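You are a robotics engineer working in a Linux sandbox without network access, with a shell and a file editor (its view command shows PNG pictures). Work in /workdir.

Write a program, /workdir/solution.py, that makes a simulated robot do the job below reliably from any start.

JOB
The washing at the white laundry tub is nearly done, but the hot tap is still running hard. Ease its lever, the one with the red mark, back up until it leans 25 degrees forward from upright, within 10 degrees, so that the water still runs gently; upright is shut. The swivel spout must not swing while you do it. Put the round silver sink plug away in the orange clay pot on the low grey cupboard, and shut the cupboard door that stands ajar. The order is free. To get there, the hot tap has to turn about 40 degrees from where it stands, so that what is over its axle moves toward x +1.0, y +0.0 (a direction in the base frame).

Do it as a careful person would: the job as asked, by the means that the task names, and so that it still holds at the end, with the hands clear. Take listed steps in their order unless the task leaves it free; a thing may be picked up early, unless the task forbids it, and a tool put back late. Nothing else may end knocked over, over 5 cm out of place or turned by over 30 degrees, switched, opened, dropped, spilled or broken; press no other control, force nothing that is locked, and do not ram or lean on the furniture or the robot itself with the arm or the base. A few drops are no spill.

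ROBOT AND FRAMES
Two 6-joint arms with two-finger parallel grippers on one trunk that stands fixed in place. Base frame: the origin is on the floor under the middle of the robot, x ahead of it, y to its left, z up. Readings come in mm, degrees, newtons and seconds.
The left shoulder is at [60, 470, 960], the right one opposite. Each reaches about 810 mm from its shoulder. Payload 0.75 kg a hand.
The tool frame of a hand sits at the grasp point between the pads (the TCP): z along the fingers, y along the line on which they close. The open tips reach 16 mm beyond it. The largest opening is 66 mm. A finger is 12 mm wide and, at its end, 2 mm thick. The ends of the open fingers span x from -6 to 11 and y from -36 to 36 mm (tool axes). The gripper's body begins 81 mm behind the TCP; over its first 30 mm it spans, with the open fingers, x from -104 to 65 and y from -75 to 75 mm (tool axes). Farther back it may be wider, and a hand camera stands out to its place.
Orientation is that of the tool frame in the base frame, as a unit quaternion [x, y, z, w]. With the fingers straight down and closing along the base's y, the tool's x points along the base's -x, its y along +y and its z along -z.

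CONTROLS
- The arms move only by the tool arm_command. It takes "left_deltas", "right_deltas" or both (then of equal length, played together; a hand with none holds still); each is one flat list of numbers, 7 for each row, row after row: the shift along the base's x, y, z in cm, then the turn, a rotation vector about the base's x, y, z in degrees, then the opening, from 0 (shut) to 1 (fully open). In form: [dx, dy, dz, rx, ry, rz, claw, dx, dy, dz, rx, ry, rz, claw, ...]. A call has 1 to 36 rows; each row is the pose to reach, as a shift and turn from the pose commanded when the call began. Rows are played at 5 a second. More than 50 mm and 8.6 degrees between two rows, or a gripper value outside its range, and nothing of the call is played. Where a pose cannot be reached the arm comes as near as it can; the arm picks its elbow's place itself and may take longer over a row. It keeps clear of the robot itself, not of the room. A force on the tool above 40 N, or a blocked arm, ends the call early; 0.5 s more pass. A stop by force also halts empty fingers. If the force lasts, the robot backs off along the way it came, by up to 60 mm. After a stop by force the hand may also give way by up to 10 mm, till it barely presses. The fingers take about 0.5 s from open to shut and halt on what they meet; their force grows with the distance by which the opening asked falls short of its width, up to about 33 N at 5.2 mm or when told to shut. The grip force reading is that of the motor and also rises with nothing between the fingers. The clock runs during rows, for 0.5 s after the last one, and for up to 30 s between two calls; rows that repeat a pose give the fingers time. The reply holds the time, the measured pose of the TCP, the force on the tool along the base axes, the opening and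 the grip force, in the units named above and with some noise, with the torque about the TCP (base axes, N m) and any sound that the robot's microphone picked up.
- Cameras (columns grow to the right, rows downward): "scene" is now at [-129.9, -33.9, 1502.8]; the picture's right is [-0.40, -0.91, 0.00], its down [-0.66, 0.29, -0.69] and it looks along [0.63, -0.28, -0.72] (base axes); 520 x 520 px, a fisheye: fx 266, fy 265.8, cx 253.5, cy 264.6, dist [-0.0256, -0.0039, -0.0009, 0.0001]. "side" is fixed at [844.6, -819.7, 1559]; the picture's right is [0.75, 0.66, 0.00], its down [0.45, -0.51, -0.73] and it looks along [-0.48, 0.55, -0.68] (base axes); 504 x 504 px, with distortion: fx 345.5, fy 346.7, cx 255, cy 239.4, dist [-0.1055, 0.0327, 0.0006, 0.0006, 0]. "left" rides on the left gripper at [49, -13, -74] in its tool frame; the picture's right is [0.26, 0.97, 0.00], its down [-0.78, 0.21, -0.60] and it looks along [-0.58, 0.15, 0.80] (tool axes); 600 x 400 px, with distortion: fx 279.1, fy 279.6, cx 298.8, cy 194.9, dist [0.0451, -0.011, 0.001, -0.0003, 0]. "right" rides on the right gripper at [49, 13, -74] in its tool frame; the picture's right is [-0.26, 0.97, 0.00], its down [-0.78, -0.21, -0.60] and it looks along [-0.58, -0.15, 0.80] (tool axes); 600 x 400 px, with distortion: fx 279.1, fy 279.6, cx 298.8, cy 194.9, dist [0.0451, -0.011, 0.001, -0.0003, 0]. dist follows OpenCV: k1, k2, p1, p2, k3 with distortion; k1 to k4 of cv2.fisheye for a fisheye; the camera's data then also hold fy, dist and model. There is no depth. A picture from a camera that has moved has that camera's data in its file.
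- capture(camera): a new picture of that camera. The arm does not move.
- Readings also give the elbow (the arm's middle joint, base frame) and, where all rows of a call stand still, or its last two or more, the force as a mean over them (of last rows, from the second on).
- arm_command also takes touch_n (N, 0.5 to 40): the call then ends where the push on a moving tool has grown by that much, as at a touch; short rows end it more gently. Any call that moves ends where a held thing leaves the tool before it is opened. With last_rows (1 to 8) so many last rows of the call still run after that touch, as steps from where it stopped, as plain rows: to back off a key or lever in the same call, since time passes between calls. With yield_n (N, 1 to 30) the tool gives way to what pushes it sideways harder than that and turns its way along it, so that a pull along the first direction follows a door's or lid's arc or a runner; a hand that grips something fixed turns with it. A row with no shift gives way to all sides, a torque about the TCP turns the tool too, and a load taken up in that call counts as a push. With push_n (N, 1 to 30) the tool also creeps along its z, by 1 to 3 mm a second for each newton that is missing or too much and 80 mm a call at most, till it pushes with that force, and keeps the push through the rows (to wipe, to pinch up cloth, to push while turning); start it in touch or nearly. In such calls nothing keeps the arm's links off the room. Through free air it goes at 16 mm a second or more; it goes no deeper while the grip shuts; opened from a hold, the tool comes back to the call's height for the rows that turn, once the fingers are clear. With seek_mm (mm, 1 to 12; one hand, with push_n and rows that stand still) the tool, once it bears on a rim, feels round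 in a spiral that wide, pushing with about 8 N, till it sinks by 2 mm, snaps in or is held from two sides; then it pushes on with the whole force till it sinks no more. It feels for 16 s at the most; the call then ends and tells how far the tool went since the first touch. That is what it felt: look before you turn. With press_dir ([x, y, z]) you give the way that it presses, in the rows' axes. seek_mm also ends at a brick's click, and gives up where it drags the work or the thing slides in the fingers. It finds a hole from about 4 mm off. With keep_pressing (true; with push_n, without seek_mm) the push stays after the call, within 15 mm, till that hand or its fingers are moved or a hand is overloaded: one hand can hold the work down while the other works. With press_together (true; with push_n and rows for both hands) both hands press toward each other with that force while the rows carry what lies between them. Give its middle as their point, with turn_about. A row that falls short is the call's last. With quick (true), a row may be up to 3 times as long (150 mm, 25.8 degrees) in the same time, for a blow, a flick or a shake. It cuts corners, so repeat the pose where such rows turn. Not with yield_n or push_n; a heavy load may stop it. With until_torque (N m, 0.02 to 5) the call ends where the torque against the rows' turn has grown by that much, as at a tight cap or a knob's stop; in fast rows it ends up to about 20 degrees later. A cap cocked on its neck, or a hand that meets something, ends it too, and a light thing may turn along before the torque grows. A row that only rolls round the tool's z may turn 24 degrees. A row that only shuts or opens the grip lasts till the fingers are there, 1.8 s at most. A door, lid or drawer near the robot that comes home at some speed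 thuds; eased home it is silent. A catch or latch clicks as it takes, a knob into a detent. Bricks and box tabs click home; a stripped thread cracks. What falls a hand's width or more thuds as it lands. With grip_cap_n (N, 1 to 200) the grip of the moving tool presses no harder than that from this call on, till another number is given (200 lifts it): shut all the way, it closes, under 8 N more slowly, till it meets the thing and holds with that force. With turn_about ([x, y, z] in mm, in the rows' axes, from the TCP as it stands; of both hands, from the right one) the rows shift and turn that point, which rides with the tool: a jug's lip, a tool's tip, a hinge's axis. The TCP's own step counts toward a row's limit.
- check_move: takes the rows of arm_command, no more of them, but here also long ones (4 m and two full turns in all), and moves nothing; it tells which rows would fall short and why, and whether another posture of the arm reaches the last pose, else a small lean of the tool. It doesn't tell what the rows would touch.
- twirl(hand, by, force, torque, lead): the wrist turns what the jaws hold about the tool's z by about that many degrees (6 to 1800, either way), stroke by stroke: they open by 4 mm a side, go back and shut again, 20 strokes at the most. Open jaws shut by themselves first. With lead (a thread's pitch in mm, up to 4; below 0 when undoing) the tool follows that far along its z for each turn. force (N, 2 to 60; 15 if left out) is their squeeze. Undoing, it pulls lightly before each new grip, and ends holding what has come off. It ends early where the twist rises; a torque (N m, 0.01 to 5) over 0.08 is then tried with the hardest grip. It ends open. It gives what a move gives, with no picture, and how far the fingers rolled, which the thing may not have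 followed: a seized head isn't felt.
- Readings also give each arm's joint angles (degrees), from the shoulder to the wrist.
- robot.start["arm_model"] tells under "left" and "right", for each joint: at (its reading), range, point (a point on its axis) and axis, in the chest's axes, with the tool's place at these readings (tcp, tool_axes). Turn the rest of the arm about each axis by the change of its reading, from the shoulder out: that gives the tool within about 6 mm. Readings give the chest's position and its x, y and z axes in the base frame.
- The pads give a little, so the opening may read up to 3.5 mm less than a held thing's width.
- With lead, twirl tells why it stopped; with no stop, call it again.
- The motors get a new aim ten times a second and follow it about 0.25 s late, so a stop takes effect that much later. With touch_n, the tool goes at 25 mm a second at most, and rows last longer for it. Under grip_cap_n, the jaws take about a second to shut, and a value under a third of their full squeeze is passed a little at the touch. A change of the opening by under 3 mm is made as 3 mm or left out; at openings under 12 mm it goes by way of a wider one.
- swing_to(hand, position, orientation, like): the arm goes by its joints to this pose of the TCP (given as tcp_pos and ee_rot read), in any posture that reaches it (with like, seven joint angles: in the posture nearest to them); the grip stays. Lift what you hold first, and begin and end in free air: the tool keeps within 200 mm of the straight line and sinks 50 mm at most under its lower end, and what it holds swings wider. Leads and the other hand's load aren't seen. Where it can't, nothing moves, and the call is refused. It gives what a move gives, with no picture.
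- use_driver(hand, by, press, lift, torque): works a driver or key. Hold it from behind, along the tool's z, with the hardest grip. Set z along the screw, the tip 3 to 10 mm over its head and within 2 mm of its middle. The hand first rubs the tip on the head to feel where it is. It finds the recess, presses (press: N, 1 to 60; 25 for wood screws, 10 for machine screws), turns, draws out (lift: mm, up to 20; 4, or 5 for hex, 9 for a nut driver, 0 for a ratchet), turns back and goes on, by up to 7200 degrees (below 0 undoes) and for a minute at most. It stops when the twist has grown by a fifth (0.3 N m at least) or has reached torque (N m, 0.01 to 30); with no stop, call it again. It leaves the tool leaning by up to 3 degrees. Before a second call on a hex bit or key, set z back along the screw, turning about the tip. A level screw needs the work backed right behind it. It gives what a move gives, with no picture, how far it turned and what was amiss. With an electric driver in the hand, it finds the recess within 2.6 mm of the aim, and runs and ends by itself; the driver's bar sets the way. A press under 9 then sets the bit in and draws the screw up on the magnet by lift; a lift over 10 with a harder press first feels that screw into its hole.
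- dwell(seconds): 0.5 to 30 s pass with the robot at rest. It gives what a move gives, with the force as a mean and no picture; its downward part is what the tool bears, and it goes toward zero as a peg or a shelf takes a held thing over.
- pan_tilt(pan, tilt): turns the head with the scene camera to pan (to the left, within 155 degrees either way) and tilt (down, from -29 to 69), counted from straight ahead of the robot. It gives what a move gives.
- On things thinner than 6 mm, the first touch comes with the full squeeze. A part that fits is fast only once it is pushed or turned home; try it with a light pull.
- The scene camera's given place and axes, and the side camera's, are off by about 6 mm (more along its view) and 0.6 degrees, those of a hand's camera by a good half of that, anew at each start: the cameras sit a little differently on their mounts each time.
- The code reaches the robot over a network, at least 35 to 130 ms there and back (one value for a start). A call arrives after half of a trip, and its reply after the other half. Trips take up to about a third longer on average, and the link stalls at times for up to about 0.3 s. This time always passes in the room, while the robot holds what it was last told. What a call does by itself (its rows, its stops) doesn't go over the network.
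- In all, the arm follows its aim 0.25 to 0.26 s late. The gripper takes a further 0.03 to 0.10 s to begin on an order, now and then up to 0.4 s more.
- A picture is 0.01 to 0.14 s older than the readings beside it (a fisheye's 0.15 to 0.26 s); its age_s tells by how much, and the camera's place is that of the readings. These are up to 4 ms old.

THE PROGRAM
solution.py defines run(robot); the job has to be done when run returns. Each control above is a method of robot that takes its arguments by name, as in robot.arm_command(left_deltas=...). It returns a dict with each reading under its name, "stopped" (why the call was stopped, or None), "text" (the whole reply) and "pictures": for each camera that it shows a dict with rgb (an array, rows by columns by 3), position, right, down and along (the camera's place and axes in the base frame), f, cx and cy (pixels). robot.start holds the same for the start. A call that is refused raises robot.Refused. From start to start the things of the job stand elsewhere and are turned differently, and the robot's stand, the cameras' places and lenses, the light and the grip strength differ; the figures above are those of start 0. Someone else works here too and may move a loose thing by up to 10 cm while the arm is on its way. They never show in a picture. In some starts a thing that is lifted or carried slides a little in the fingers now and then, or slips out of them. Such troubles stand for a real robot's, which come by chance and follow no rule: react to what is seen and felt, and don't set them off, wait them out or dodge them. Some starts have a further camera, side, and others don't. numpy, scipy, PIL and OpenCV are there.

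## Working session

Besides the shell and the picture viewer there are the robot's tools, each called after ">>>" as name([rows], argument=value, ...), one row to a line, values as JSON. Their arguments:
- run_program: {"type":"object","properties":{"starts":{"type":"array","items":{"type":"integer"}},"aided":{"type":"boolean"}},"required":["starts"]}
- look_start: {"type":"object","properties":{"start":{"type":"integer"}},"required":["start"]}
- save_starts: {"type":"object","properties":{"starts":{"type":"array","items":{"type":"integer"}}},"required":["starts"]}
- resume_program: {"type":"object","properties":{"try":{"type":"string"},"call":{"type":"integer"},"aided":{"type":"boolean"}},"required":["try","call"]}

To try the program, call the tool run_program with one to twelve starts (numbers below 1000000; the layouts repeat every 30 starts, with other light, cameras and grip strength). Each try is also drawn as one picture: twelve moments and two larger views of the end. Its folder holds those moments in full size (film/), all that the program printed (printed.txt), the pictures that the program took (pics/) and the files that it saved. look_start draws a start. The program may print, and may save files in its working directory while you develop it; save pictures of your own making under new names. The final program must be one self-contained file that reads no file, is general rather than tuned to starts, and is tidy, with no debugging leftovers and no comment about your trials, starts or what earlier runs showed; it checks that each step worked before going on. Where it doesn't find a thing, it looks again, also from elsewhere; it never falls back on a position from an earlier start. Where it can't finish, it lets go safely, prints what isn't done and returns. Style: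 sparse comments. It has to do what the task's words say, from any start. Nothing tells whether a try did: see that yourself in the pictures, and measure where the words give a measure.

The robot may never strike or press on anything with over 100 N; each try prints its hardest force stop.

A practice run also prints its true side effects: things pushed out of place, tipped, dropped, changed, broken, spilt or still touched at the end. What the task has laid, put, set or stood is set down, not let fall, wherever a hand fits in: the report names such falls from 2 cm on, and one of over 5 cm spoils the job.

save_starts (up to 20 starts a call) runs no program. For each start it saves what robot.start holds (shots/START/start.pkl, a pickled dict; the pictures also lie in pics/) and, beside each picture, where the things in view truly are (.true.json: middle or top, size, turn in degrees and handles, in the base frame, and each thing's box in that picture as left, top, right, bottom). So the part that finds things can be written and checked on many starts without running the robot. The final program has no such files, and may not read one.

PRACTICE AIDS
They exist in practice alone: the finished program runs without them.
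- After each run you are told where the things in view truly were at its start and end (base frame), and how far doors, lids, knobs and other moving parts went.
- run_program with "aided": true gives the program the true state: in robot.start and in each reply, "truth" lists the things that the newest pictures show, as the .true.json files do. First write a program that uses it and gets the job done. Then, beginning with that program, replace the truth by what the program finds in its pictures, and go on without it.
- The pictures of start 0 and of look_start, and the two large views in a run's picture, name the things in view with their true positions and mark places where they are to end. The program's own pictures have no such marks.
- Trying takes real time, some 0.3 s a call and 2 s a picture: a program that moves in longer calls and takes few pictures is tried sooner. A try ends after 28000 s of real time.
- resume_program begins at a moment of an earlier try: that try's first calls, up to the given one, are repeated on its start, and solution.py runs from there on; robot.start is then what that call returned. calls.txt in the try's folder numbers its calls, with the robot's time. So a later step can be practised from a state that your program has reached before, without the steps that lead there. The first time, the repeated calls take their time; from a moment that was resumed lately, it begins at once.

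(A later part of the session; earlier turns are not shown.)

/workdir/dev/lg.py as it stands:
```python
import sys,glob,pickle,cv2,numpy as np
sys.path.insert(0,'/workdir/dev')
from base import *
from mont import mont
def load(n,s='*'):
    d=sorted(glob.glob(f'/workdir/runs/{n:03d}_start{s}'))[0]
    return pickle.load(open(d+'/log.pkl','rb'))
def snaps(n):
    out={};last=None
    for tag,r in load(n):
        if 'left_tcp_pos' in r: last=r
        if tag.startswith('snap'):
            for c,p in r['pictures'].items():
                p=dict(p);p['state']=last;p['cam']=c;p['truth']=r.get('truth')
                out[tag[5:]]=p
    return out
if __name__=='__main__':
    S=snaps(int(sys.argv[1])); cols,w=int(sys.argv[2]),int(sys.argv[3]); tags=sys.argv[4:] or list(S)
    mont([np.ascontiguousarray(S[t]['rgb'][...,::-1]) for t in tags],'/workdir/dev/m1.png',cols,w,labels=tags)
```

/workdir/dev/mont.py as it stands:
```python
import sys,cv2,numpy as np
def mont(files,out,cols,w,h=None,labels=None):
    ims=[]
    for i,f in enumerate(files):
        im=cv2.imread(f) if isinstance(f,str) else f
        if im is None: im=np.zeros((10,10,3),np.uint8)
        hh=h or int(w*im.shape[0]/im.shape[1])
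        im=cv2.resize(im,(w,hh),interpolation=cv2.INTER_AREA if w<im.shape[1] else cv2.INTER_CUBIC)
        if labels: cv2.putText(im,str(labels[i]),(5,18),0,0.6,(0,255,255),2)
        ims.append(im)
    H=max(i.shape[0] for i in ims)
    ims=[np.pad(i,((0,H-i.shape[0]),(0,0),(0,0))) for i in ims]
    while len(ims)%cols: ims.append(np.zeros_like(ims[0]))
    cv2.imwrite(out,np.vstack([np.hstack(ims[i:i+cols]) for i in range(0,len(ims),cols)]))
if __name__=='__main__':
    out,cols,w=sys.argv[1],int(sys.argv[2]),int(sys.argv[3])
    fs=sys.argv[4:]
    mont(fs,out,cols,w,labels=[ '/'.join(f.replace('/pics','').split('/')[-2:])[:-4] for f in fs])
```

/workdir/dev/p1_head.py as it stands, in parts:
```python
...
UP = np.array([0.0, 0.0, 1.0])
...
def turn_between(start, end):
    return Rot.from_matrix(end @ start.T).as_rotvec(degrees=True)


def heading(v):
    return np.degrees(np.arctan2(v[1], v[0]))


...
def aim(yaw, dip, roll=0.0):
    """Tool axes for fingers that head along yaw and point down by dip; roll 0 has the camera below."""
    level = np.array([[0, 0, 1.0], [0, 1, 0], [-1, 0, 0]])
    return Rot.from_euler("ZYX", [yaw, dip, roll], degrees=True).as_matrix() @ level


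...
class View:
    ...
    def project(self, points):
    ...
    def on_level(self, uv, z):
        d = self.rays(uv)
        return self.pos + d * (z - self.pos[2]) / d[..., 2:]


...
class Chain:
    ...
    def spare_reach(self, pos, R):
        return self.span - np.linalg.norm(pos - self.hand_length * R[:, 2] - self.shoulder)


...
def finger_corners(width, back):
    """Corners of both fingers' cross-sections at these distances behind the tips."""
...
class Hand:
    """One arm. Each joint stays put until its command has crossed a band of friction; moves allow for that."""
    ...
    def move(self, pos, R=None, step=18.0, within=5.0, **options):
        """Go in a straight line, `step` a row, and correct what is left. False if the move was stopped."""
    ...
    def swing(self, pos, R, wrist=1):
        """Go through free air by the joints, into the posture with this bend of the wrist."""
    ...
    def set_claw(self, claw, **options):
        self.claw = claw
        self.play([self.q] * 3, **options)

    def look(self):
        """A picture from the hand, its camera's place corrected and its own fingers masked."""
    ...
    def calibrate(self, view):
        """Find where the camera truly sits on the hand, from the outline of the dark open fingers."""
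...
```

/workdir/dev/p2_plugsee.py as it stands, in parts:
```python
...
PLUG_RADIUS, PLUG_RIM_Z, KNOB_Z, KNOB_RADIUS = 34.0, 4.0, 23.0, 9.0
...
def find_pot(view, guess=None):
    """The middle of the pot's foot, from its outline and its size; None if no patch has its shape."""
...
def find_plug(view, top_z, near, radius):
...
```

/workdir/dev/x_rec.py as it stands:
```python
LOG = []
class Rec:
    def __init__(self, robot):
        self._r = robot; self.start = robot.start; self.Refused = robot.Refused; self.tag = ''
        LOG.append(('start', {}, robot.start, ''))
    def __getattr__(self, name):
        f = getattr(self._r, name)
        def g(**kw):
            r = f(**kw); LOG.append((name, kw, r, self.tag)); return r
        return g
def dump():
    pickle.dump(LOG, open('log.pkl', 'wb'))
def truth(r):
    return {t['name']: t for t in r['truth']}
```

View /workdir/runs/005_start6/film.png

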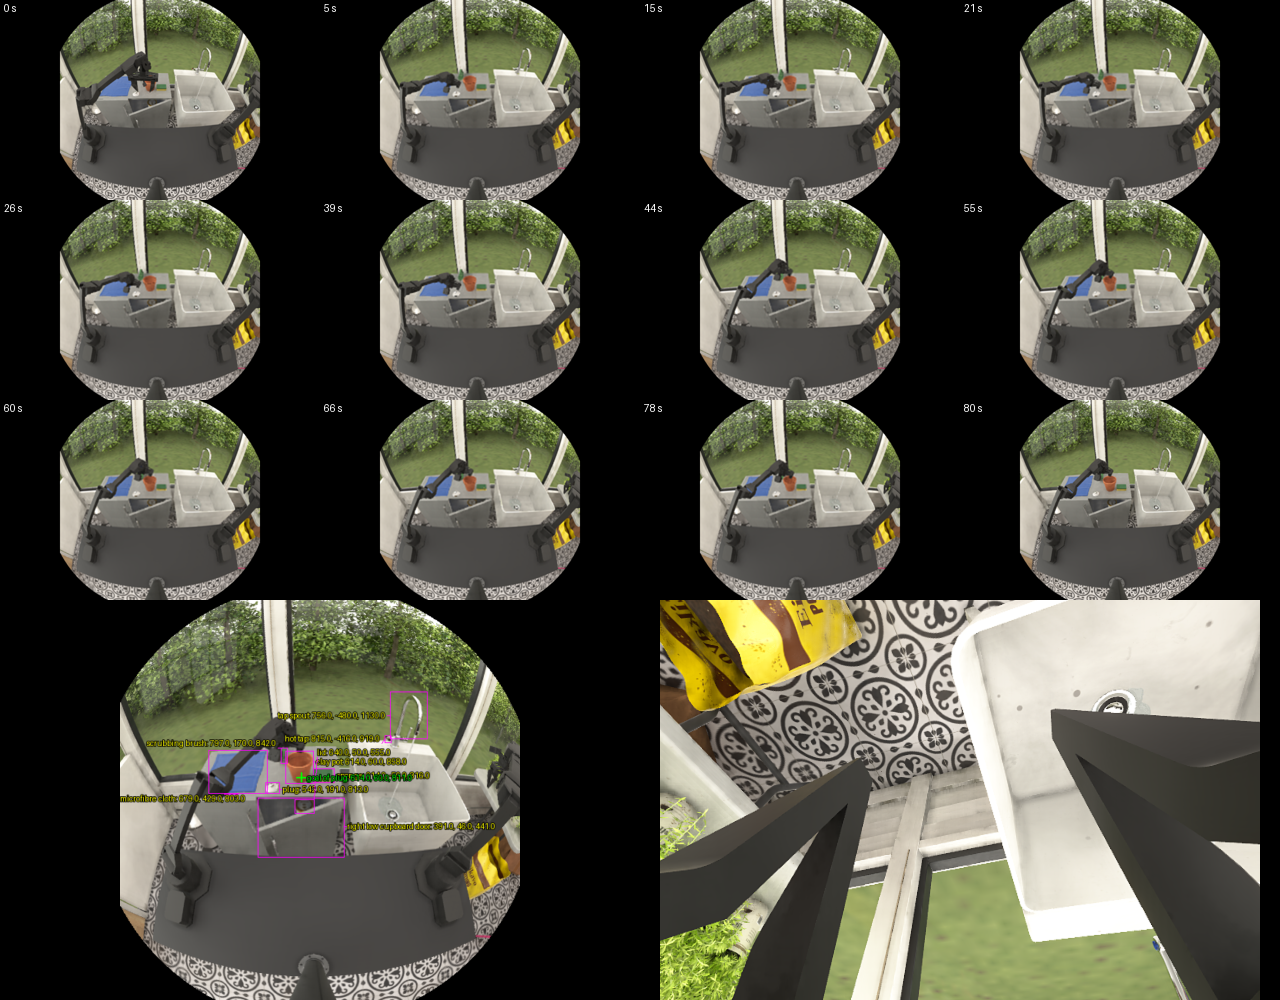

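```bash
cd /workdir; cat dev/g2.py; cat dev/g1.py; python3 - <<'E'
import sys; sys.path.insert(0,'dev')
from lg import *
L=load(5)
ims=[np.ascontiguousarray(r['pictures']['left']['rgb'][...,::-1]) for n,k,r,_ in L if n=='capture']
ims.append(cv2.imread('runs/005_start6/pics/000_side.png'))
ims.append(cv2.imread('runs/005_start6/pics/000_left.png'))
mont(ims,'dev/m1.png',2,700)
E
```

```text
from lg import *
S=snaps(3)
def red(rgb):
    f=rgb.astype(float)+10
    s=np.clip((f[...,0]-np.maximum(f[...,1],f[...,2]))/f[...,0]-.3,0,1)*(f[...,0]>70)
    s=cv2.GaussianBlur(s,(0,0),1.5)
    v,u=np.unravel_index(s.argmax(),s.shape)
    w=s[v-12:v+13,u-12:u+13];Y,X=np.mgrid[v-12:v+13,u-12:u+13]
    return np.array([(w*X).sum(),(w*Y).sum()])/w.sum()
ims=[]
for tag in ('tap4','tap3'):
    p=S[tag];c=Cam(p)
    uv=red(p['rgb']);d=c.rays(uv);m=np.array([834,-402,910.])
    rng=np.linalg.norm(m-c.pos);print(tag,uv,c.pos+d*rng-m)
    c.pos=m-d*rng
    s=4
    Z,Y=np.meshgrid(np.arange(1040,840,-1/s),np.arange(-380,-580,-1/s),indexing='ij')
    uv=c.project(np.stack([Z*0+834,Y,Z],-1)).astype(np.float32)
    im=cv2.remap(p['rgb'][...,::-1],uv[...,0],uv[...,1],cv2.INTER_CUBIC)
    for z in range(840,1040,20):
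        cv2.line(im,(0,(1040-z)*s),(999,(1040-z)*s),(0,255,255),1);cv2.putText(im,str(z),(2,(1040-z)*s-2),0,.4,(0,0,255))
    for y in range(-580,-380,20):
        cv2.line(im,((-380-y)*s,0),((-380-y)*s,999),(0,255,255),1);cv2.putText(im,str(y),((-380-y)*s+2,12),0,.4,(0,0,255))
    ims.append(im)
mont(ims,'/workdir/dev/m1.png',2,800)
from lg import *
S=snaps(3)
def toolcam(p,side):
    st=p['state'];R=Rot.from_quat(st[side+'_ee_rot']).as_matrix();t=np.array(st[side+'_tcp_pos'])
    c=Cam(p);c.pos=R.T@(c.pos-t);c.R=R.T@c.R;return c
ims=[]
for tag in ('claw0.5','claw1'):
    p=S[tag];c=toolcam(p,'left');w=p['state']['left_width'];print(tag,w,c.pos,c.R.T.round(3))
    s=6
    Z,X=np.meshgrid(np.arange(-90,30,1/s),np.arange(-25,60,1/s))
    uv=c.project(np.stack([X,X*0+w/2,Z],-1)).astype(np.float32)
    im=cv2.remap(p['rgb'][...,::-1],uv[...,0],uv[...,1],cv2.INTER_CUBIC)
    im=(255*(im/255.)**.55).astype(np.uint8)
    for z in range(-90,30,10):
        cv2.line(im,((z+90)*s,0),((z+90)*s,999),(0,255,255),1);cv2.putText(im,str(z),((z+90)*s+2,12),0,.4,(0,0,255))
    for x in range(-20,60,10):
        cv2.line(im,(0,(x+25)*s),(999,(x+25)*s),(0,255,255),1);cv2.putText(im,str(x),(2,(x+25)*s-2),0,.4,(0,0,255))
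    ims.append(im)
p=S['lookL_0'];im=cv2.resize(p['rgb'][10:250,250:470,::-1],None,fx=3,fy=3,interpolation=cv2.INTER_CUBIC);ims.append((255*(im/255.)**.55).astype(np.uint8))
p=S['plug2'];im=cv2.resize(p['rgb'][55:165,230:370,::-1],None,fx=5,fy=5,interpolation=cv2.INTER_CUBIC);ims.append(im)
mont(ims,'/workdir/dev/m1.png',2,720)
```

View /workdir/dev/m1.png

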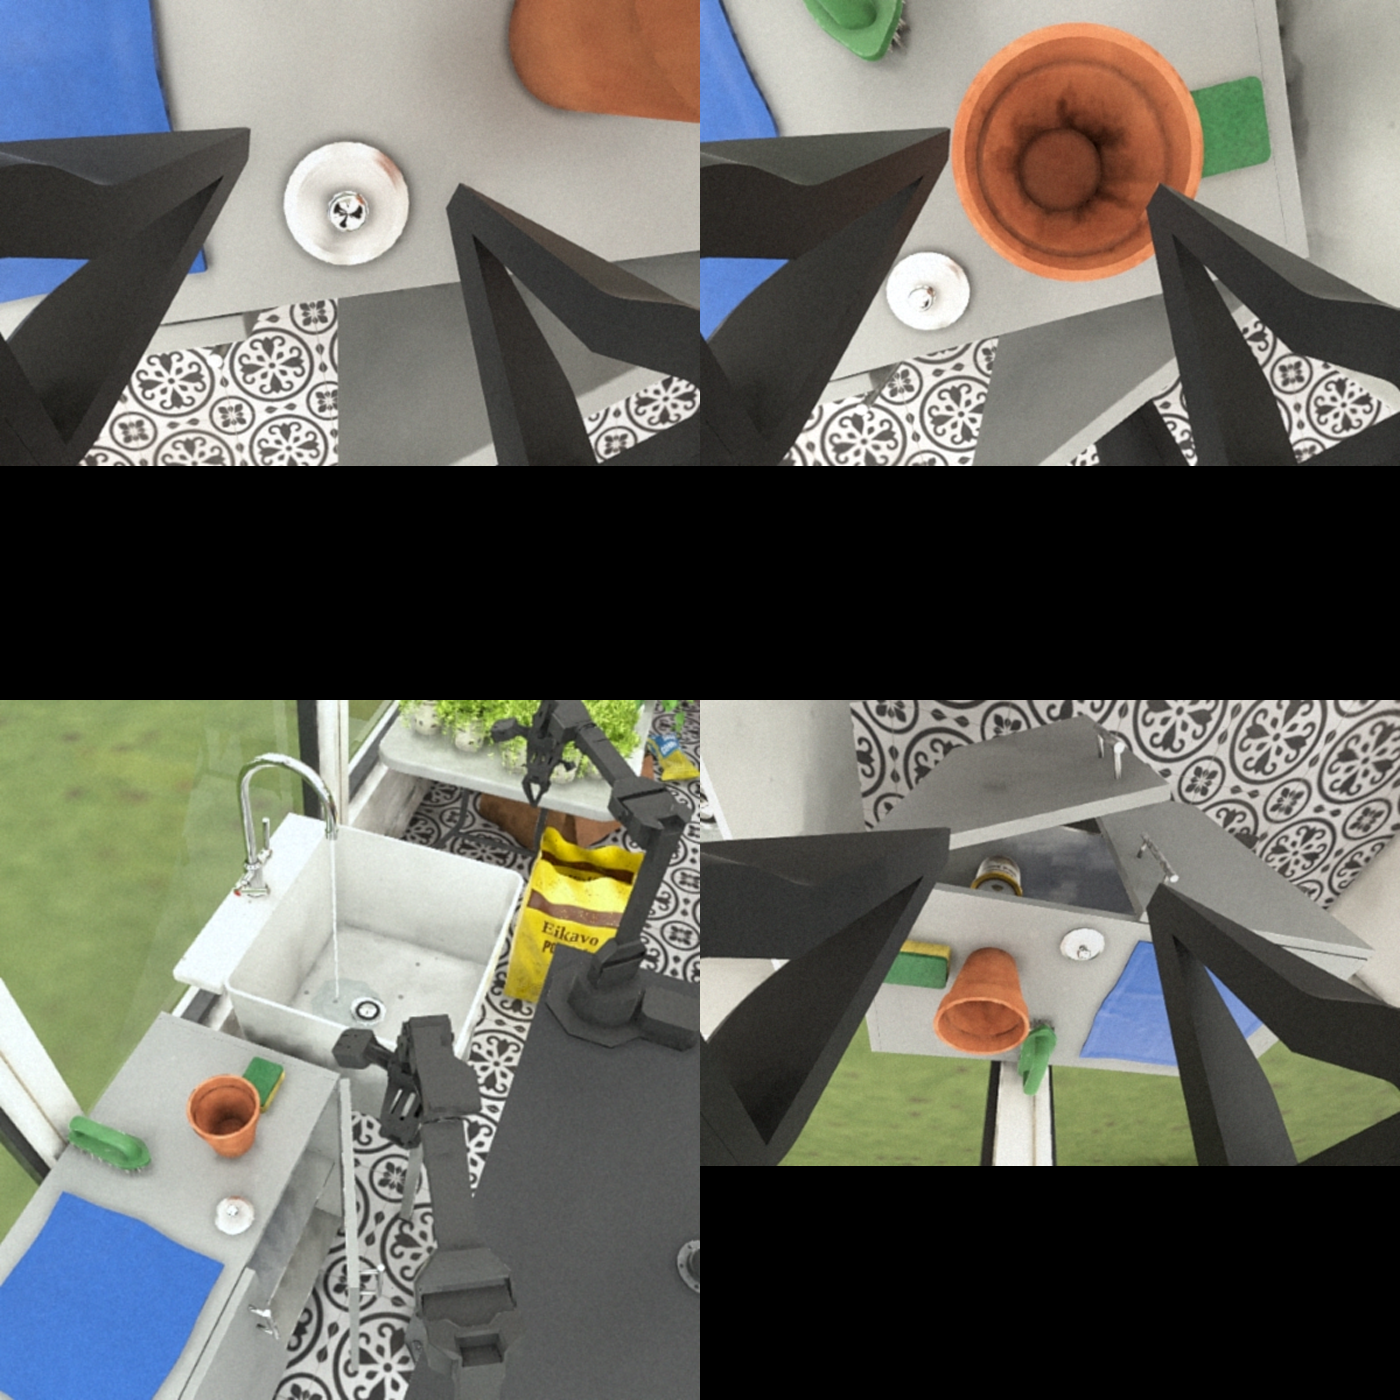

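```bash
cd /workdir; cat > dev/x5.py <<'E'
import pickle, time
np.set_printoptions(linewidth=200, precision=1, suppress=True)

def box(xs, ys, zs, step=10):
    axes = [np.linspace(a, b, int((b - a) / step) + 2) for a, b in (xs, ys, zs)]
    return np.stack(np.meshgrid(*axes), -1).reshape(-1, 3)

def hand_points(width):
    return np.vstack([*finger_corners(width, np.arange(0, 98, 4)), box((-30, 30), (-75, 75), (-111, -81)),
                      box((30, 68), (-33, 7), (-111, -64)), box((-104, -60), (-25, 25), (-145, -90))])

def pot_clearance(points, foot):
    p = np.stack([np.linalg.norm(points[..., :2] - foot[:2], axis=-1), points[..., 2] - foot[2]], -1)
    a, b = np.array([36.0, 0]), np.array([58.5, 112.0])
    t = np.clip((p - a) @ (b - a) / np.sum((b - a) ** 2), 0, 1)
    return (np.linalg.norm(p - a - t[..., None] * (b - a), axis=-1) - 4).min(-1)

def run(robot):
    robot = Rec(robot)
    try:
        hand = Hand(robot, 'left')
        v = hand.look(); print('cal', hand.calibrate(v), hand.lens_error)
        T = truth(robot.start)
        v = hand.look()
        pot = find_pot(v); plug = find_plug(v, pot[2], pot, 350)
        plug = v.on_level(v.project(plug), pot[2])
        print('true', T['clay pot']['centre'], T['plug']['centre'], 'seen', pot, plug)
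        dip = 64
        R = aim(heading(plug - hand.chain.shoulder) + 12, dip, 180)
        hand.swing(plug + [-20, 0, 200], R); print('swing', hand.pos, hand.q)
        grip = np.array([2, 0, 7.0])
        for up in (100, 40, 15, 0):
            v = hand.look()
            p2 = find_pot(v, pot)
            pl = find_plug(v, plug[2], plug, 130)
            print(up, 'pot', p2, 'plug', pl, 'tcp', hand.pos, 'R err', turn_between(R, hand.R))
            plug = pl
            goal = plug + UP * (KNOB_Z + up) - R @ grip
            if p2 is not None: pot = p2
            print('  clearance', pot_clearance(goal + hand_points(hand.width) @ R.T, pot))
            if up == 100: hand.move(np.r_[goal[:2], hand.pos[2]], R)
            ok = hand.move(goal, R, within=3 if up < 30 else 6, step=12)
            print('  moved', ok, hand.pos - goal, hand.force, hand.stopped)
        v = hand.look(); pl = find_plug(v, plug[2], plug, 60); print('final', pl, 'knob in tool', None if pl is None else hand.R.T @ (pl + UP * KNOB_Z - hand.pos))
        hand.set_claw(0.0); print('grip', hand.width, hand.text[-300:])
        hand.look()
        held = hand.R.T @ (plug - hand.pos)
        hand.move(hand.pos + UP * 150); print('lift', hand.width, hand.stopped)
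        hand.look()
        R2 = aim(heading(pot - hand.chain.shoulder) + 12, dip, 180)
        while hand.chain.spare_reach(pot + UP * 150 - R2 @ held, R2) < 15:
            dip -= 2; R2 = aim(heading(pot - hand.chain.shoulder) + 12, dip, 180)
        print('dip', dip)
        hand.move(pot + UP * 150 - R2 @ held, R2); print('over', hand.pos, hand.q, hand.width, hand.stopped)
        v = hand.look(); p2 = find_pot(v, pot); print('pot', p2)
        if p2 is not None: pot = p2
        hand.move(pot + UP * 150 - R2 @ held, R2)
        hand.move(pot + UP * 95 - R2 @ held, R2, step=10); print('down', hand.pos, hand.force, hand.stopped)
        v = hand.look(); print('pot', find_pot(v, pot))
        hand.set_claw(0.45); print(hand.text[-300:])
        hand.look()
        hand.move(hand.pos + UP * 80)
        hand.set_claw(1.0)
        hand.look()
    finally:
        dump()
E
cat dev/p1_head.py dev/p2_plugsee.py dev/x_rec.py dev/x5.py > solution.py
```

```text
(no output)
```

>>> run_program(starts=[0,6], aided=true)

```text
start 0: the program ran to its end; ended at 30 s after 29 calls; force stops 0; side effects: none; picture: runs/006_start0/film.png
truly, at the start (base frame, mm): hot tap middle [815.0, -417.0, 919.0], turned to 65.0 degrees (shut 0.0, open 85.0); plug middle [646.0, 213.0, 813.0], turned -54.0 degrees; clay pot middle [614.0, 60.0, 858.0], turned 180.0 degrees; right low cupboard door middle [391.0, 46.0, 441.0], turned to 25.0 degrees (shut 0.0, open 108.0); tap spout middle [756.0, -480.0, 1130.0], turned to 0.0 degrees (shut 0.0, open 60.0)
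truly, at the end (base frame, mm): hot tap middle [815.0, -417.0, 919.0], turned to 65.0 degrees (shut 0.0, open 85.0); plug middle [614.0, 60.0, 821.0], turned -61.0 degrees; clay pot middle [614.0, 60.0, 858.0], turned 180.0 degrees; right low cupboard door middle [391.0, 46.0, 441.0], turned to 25.0 degrees (shut 0.0, open 108.0); tap spout middle [756.0, -480.0, 1130.0], turned to 0.0 degrees (shut 0.0, open 60.0); sponge middle [614.0, -50.0, 816.0]; scrubbing brush middle [797.0, 170.0, 842.0], turned 180.0 degrees; microfibre cloth middle [679.0, 429.0, 803.0], its own corners [[849.0, 594.0, 803.0], [525.0, 596.0, 804.0], [517.0, 273.0, 803.0], [840.0, 271.0, 805.0]], 100% lying open; lid middle [640.0, 50.0, 555.0], turned -90.0 degrees
truly, parts that move: hot tap turns from 0 (shut) to 85 (open) degrees: 65 at the start, 65 to 65 on the way, 65 at the end; right low cupboard door turns from 0 (shut) to 108 (open) degrees: 25 at the start, 25 to 25 on the way, 25 at the end; tap spout turns from 0 (shut) to 60 (open) degrees: 0 at the start, 0 to 0 on the way, 0 at the end
cal True [ 0.1 -1.5  2.1]
true [614.0, 60.0, 858.0] [646.0, 213.0, 813.0] seen [618.6  57.2 803.2] [658.  211.6 803.2]
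swing [635.5 210.3 993.4] [  26.3   44.8   36.8   -6.7   74.6 -164.6]
100 pot [607.1  71.1 794.4] plug [642.7 222.3 794.9] tcp [635.5 210.3 993.4] R err [0.5 1.2 0.1]
  clearance 52.11805779238015
  moved True [-0.5  0.3  3.9] [ 3.2 -1.4  5.8] None
40 pot [607.1  84.8 816.2] plug [643.5 218.  795.1] tcp [637.4 223.6 927.2] R err [-0.2 -0.5 -0.2]
  clearance 10.106980372048433
  moved True [ 0.7  0.3 -3.4] [ 3.3 -0.5  5.4] None
15 pot [607.8  64.6 793.8] plug [644.1 214.7 796. ] tcp [639.5 219.3 860.1] R err [ 0.1  0.1 -0. ]
  clearance 22.894413094091437
  moved True [-0.7  0.  -1.2] [ 3.8 -0.9  4.7] None
0 pot None plug [644.6 213.4 796.4] tcp [638.6 215.7 838.2] R err [ 0.1  0.1 -0. ]
  clearance 16.505628897703193
  moved True [-1.  -1.2 -0.8] [-17.8   8.8   2.8] None
final [644.8 212.7 796.9] knob in tool [ 3.5 -0.7  6.2]
grip 19.2 rce: 0.0
right_joint angles: [-47.3, 1.3, 0.0, 80.5, -0.1, 98.9, -47.4]
right_elbow: [105.0, -519.1, 1259.1]
left joints allow a turn about the tool's z of: [10.0, -330.0]
chest position: [0.1, -0.1, 960.0]
chest axes: [[1.0, 0.0, 0.0], [0.0, 1.0, 0.0], [0.0, 0.0, 1.0]]
head pan, tilt: [-23.8, 46.4]
lift 19.2 None
dip 54
over [597.7  66.8 970.5] [  39.5   46.    42.9  -10.8   56.1 -161.6] 19.2 None
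pot None
down [598.1  67.  914.7] [ 3.5 -2.   5.7] None
pot [541.1  97.  885.9]
rce: 0.1
right_joint angles: [-47.3, 1.3, 0.0, 80.4, -0.1, 98.9, -47.4]
right_elbow: [105.0, -519.1, 1259.1]
left joints allow a turn about the tool's z of: [10.0, -330.0]
chest position: [0.1, -0.1, 960.0]
chest axes: [[1.0, 0.0, 0.0], [0.0, 1.0, 0.0], [0.0, 0.0, 1.0]]
head pan, tilt: [-23.8, 46.4]

start 6: the program ran to its end; ended at 30 s after 28 calls; force stops 0; side effects: none; picture: runs/006_start6/film.png
truly, at the start (base frame, mm): hot tap middle [815.0, -416.0, 919.0], turned to 65.0 degrees (shut 0.0, open 85.0); plug middle [542.0, 191.0, 813.0], turned -35.0 degrees; clay pot middle [614.0, 60.0, 858.0], turned -180.0 degrees; right low cupboard door middle [391.0, 46.0, 441.0], turned to 25.0 degrees (shut 0.0, open 108.0); tap spout middle [756.0, -480.0, 1130.0], turned to 0.0 degrees (shut 0.0, open 60.0)
truly, at the end (base frame, mm): hot tap middle [815.0, -416.0, 919.0], turned to 65.0 degrees (shut 0.0, open 85.0); plug middle [616.0, 61.0, 821.0], turned -53.0 degrees; clay pot middle [615.0, 61.0, 858.0], turned 180.0 degrees; right low cupboard door middle [391.0, 46.0, 441.0], turned to 25.0 degrees (shut 0.0, open 108.0); tap spout middle [756.0, -480.0, 1130.0], turned to 0.0 degrees (shut 0.0, open 60.0); sponge middle [614.0, -50.0, 816.0]; scrubbing brush middle [797.0, 170.0, 842.0], turned -180.0 degrees; microfibre cloth middle [679.0, 429.0, 803.0], its own corners [[849.0, 595.0, 803.0], [525.0, 597.0, 804.0], [517.0, 274.0, 803.0], [840.0, 272.0, 805.0]], 100% lying open
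truly, parts that move: hot tap turns from 0 (shut) to 85 (open) degrees: 65 at the start, 65 to 65 on the way, 65 at the end; right low cupboard door turns from 0 (shut) to 108 (open) degrees: 25 at the start, 25 to 25 on the way, 25 at the end; tap spout turns from 0 (shut) to 60 (open) degrees: 0 at the start, 0 to 0 on the way, 0 at the end
cal True [ 0.3 -0.7 -3. ]
true [614.0, 60.0, 858.0] [542.0, 191.0, 813.0] seen [608.3  60.6 790.9] [526.3 186.9 790.9]
swing [506.  185.5 968.4] [  35.1   20.5   82.7   -8.2   54.7 -160.9]
100 pot [621.6  49.9 797.9] plug [540.2 180.2 798.7] tcp [506.  185.5 968.4] R err [ 1.4  2.3 -0. ]
  clearance 63.70139523523717
  moved True [ 1.9 -0.3  1.3] [ 2.6 -2.8  6.3] None
40 pot [620.6  53.9 802.5] plug [540.5 182.4 799.5] tcp [537.5 181.5 928.4] R err [-0.  -0.3 -0.3]
  clearance 61.7545680093579
  moved True [ 0.4  0.6 -0.3] [ 0.8 -0.7  4.9] None
15 pot [617.9  70.2 819.3] plug [540.6 187.6 800.2] tcp [536.3 184.6 867.6] R err [-0.   0.1  0.5]
  clearance 51.960186281131236
  moved True [-0.1 -0.3  0.5] [ 3.4 -3.4  6.7] None
0 pot None plug [541.  189.3 801. ] tcp [536.  188.9 844.1] R err [-0.  -0.  -0.1]
  clearance 55.07896102962811
  moved True [ 0.8 -0.1 -0.5] [ 3.  -2.   5.7] None
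final [541.1 190.5 801.3] knob in tool [ 1.3 -1.   5.9]
grip 19.1 t_joint angles: [-47.8, 3.0, 0.0, 81.0, 0.1, 98.3, -47.7]
right_elbow: [109.9, -526.0, 1256.0]
left joints allow a turn about the tool's z of: [10.0, -330.0]
chest position: [-0.1, -0.0, 959.9]
chest axes: [[1.0, 0.0, 0.0001], [0.0, 1.0, 0.0001], [-0.0001, -0.0001, 1.0]]
head pan, tilt: [-0.6, 50.2]
lift 19.1 None
dip 52
over [610.8  72.8 994.8] [  38.5   47.4   36.4  -10.6   59.5 -163. ] 19.1 None
pot None
down [607.9  76.7 940.6] [10.6 -7.3  4.5] None
pot [547.7 113.2 915.9]
force: 0.0
right_joint angles: [-47.8, 3.0, 0.0, 81.0, 0.1, 98.3, -47.7]
right_elbow: [109.9, -526.0, 1256.0]
left joints allow a turn about the tool's z of: [10.0, -330.0]
chest position: [-0.1, 0.1, 959.9]
chest axes: [[1.0, 0.0, 0.0], [0.0, 1.0, 0.0], [0.0, 0.0, 1.0]]
head pan, tilt: [-0.6, 50.2]
```

```bash
cd /workdir; cat > dev/caps.py <<'E'
import sys
from lg import *
n,s=int(sys.argv[1]),sys.argv[2]; cols,w=int(sys.argv[3]),int(sys.argv[4])
L=load(n,s)
C=[(i,np.ascontiguousarray(list(r['pictures'].values())[0]['rgb'][...,::-1])) for i,(nm,k,r,_) in enumerate(L) if nm=='capture']
if len(sys.argv)>5: C=eval('C['+sys.argv[5]+']') if ':' in sys.argv[5] else [c for c in C if str(c[0]) in sys.argv[5:]]
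mont([c[1] for c in C],'/workdir/dev/m1.png',cols,w,labels=[c[0] for c in C])
E
cd dev; python3 caps.py 6 0 3 480 2:
```

```text
(no output)
```

View /workdir/dev/m1.png

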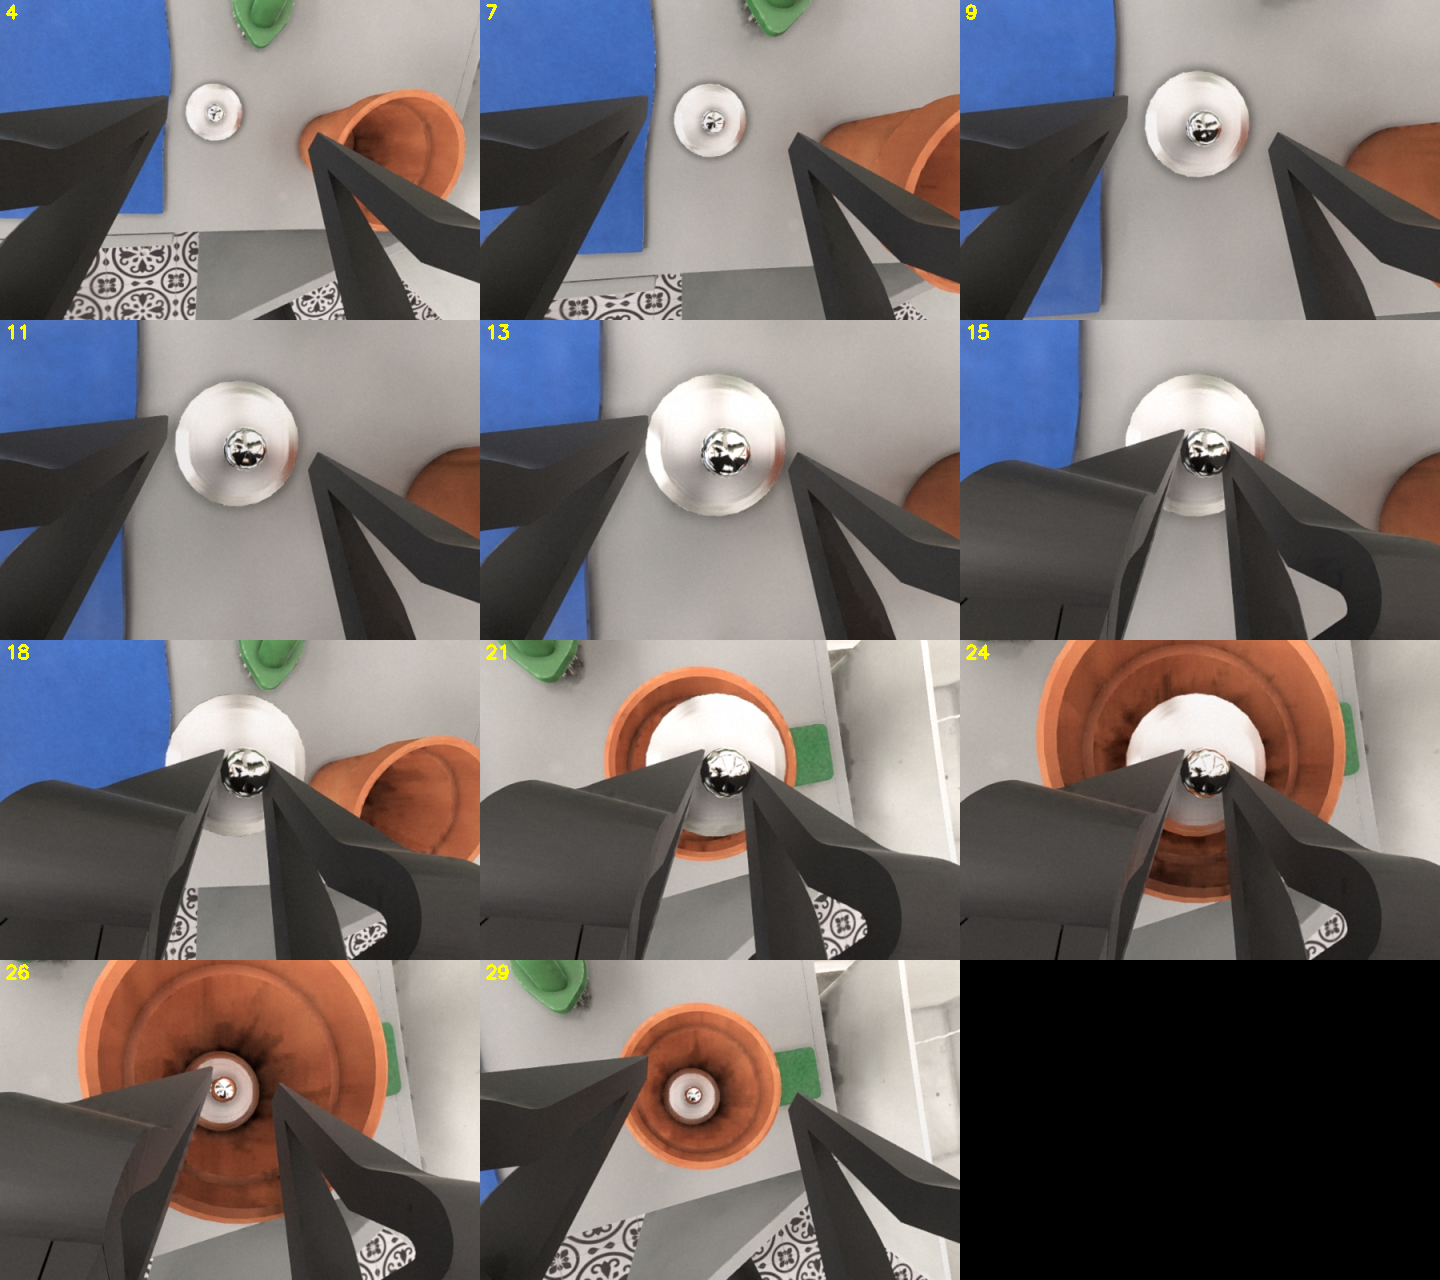

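```bash
cd /workdir/dev; cat x3.py | head -30; python3 - <<'E'
from lg import *
S=snaps(3); print(list(S))
for t in S:
    if t.startswith('tap'): print(t,np.round(S[t]['position']),np.round(S[t]['along'],2),S[t]['state']['right_tcp_pos'],S[t]['state']['right_joint angles'])
S2=snaps(2); print(list(S2))
ims=[S[f'tap{i}']['rgb'] for i in range(6)]
mont([np.ascontiguousarray(i[...,::-1]) for i in ims],'m1.png',2,750,labels=range(6))
E
```

```text
def run(robot):
    robot = Rec(robot)
    rng = np.random.default_rng(0)
    try:
        for side, p0, R0, like in (('left', [540, 130, 1010], aim(-25, 62, 180), [35, 40, 0, 40, 0, 70, 168]), ('right', [620, -340, 960], aim(0, 0), [12, 20, 0, 110, 0, -35, 0])):
            ch = Chain(robot.start, side)
            q, e = ch.inverse(np.array(p0, float), R0, np.array(like)[ch.used]); print(side, q.round(1), e)
            if e > 1:
                q, e = ch.inverse(np.array(p0, float), R0, np.array(like)[ch.used] * [1, 1, 1, 1, 1, -1]); print(side, q.round(1), e)
            like = np.zeros(7); like[ch.used] = q
            if side == 'right':
                r = robot.swing_to(hand=side, position=[420, -380, 1080], orientation=Rot.from_matrix(aim(0, 0)).as_quat().tolist(), like=like.tolist()); print(r['text'])
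            r = robot.swing_to(hand=side, position=p0, orientation=Rot.from_matrix(R0).as_quat().tolist(), like=like.tolist())
            print(r['t'], r[side + '_tcp_pos'], r[side + '_joint angles'], r['stopped'])
            cp, cR = np.array(p0, float), R0
            for k in range(40):
                s = [1, .3, .6][k % 3]
                tp = p0 + rng.uniform(-20, 20, 3) if s == 1 else cp + s * rng.uniform(-15, 15, 3)
                tR = Rot.from_rotvec(rng.uniform(-3, 3, 3), degrees=True).as_matrix() @ R0 if s == 1 else Rot.from_rotvec(s * rng.uniform(-2, 2, 3), degrees=True).as_matrix() @ cR
                d, w = tp - cp, Rot.from_matrix(tR @ cR.T).as_rotvec(degrees=True)
                n = 3 if k < 20 else 8
                rows = [[*(d * i / n / 10), *(w * i / n), 1] for i in range(1, n + 1)]
                rows += rows[-1:]
                r = robot.arm_command(**{side + '_deltas': [float(x) for row in rows for x in row]})
                if r['stopped']: print(k, r['stopped'])
                cp, cR = tp, tR
            r = robot.dwell(seconds=2)
            robot.capture(camera=side)
    finally:
        dump()
['claw1', 'claw0.75', 'claw0.5', 'claw0.25', 'claw0', 'lookL_a', 'lookL_0', 'lookL_45', 'lookL_90', 'lookL_90b', 'lookL_90c', 'pot1', 'pot2', 'plug1', 'plug2', 'plug3', 'door1', 'cup', 'tap0', 'tap1', 'tap2', 'tap3', 'tap4', 'tap5']
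tap0 [ 474. -312. 1058.] [ 0.91 -0.4  -0.14] [554.8, -347.5, 1042.6] [24.3, 7.5, 0.0, 95.9, -40.3, 45.4, 60.0]
tap1 [ 593. -270. 1022.] [ 0.78 -0.62 -0.12] [662.8, -324.4, 1007.9] [24.7, 35.8, 0.0, 59.1, -43.4, 61.0, 68.1]
tap2 [ 647. -275.  984.] [ 0.73 -0.69 -0.06] [712.3, -335.9, 974.7] [22.9, 50.9, 0.0, 39.4, -45.9, 65.3, 68.2]
tap3 [ 641. -337.  962.] [ 0.87 -0.49 -0.03] [719.0, -380.2, 955.9] [16.1, 40.8, 0.0, 62.7, -47.0, 41.2, 62.8]
tap4 [ 644. -374.  962.] [ 0.95 -0.32 -0.01] [729.7, -401.6, 957.9] [10.6, 38.0, 0.0, 68.3, -38.1, 26.8, 47.9]
tap5 [ 664. -272.  968.] [ 0.66 -0.75  0.03] [724.0, -338.5, 967.3] [23.8, 58.4, 0.0, 29.2, -52.3, 69.7, 72.3]
['r0', 'r1', 'r2', 'r3', 'l1', 'l2', 'l3']
```

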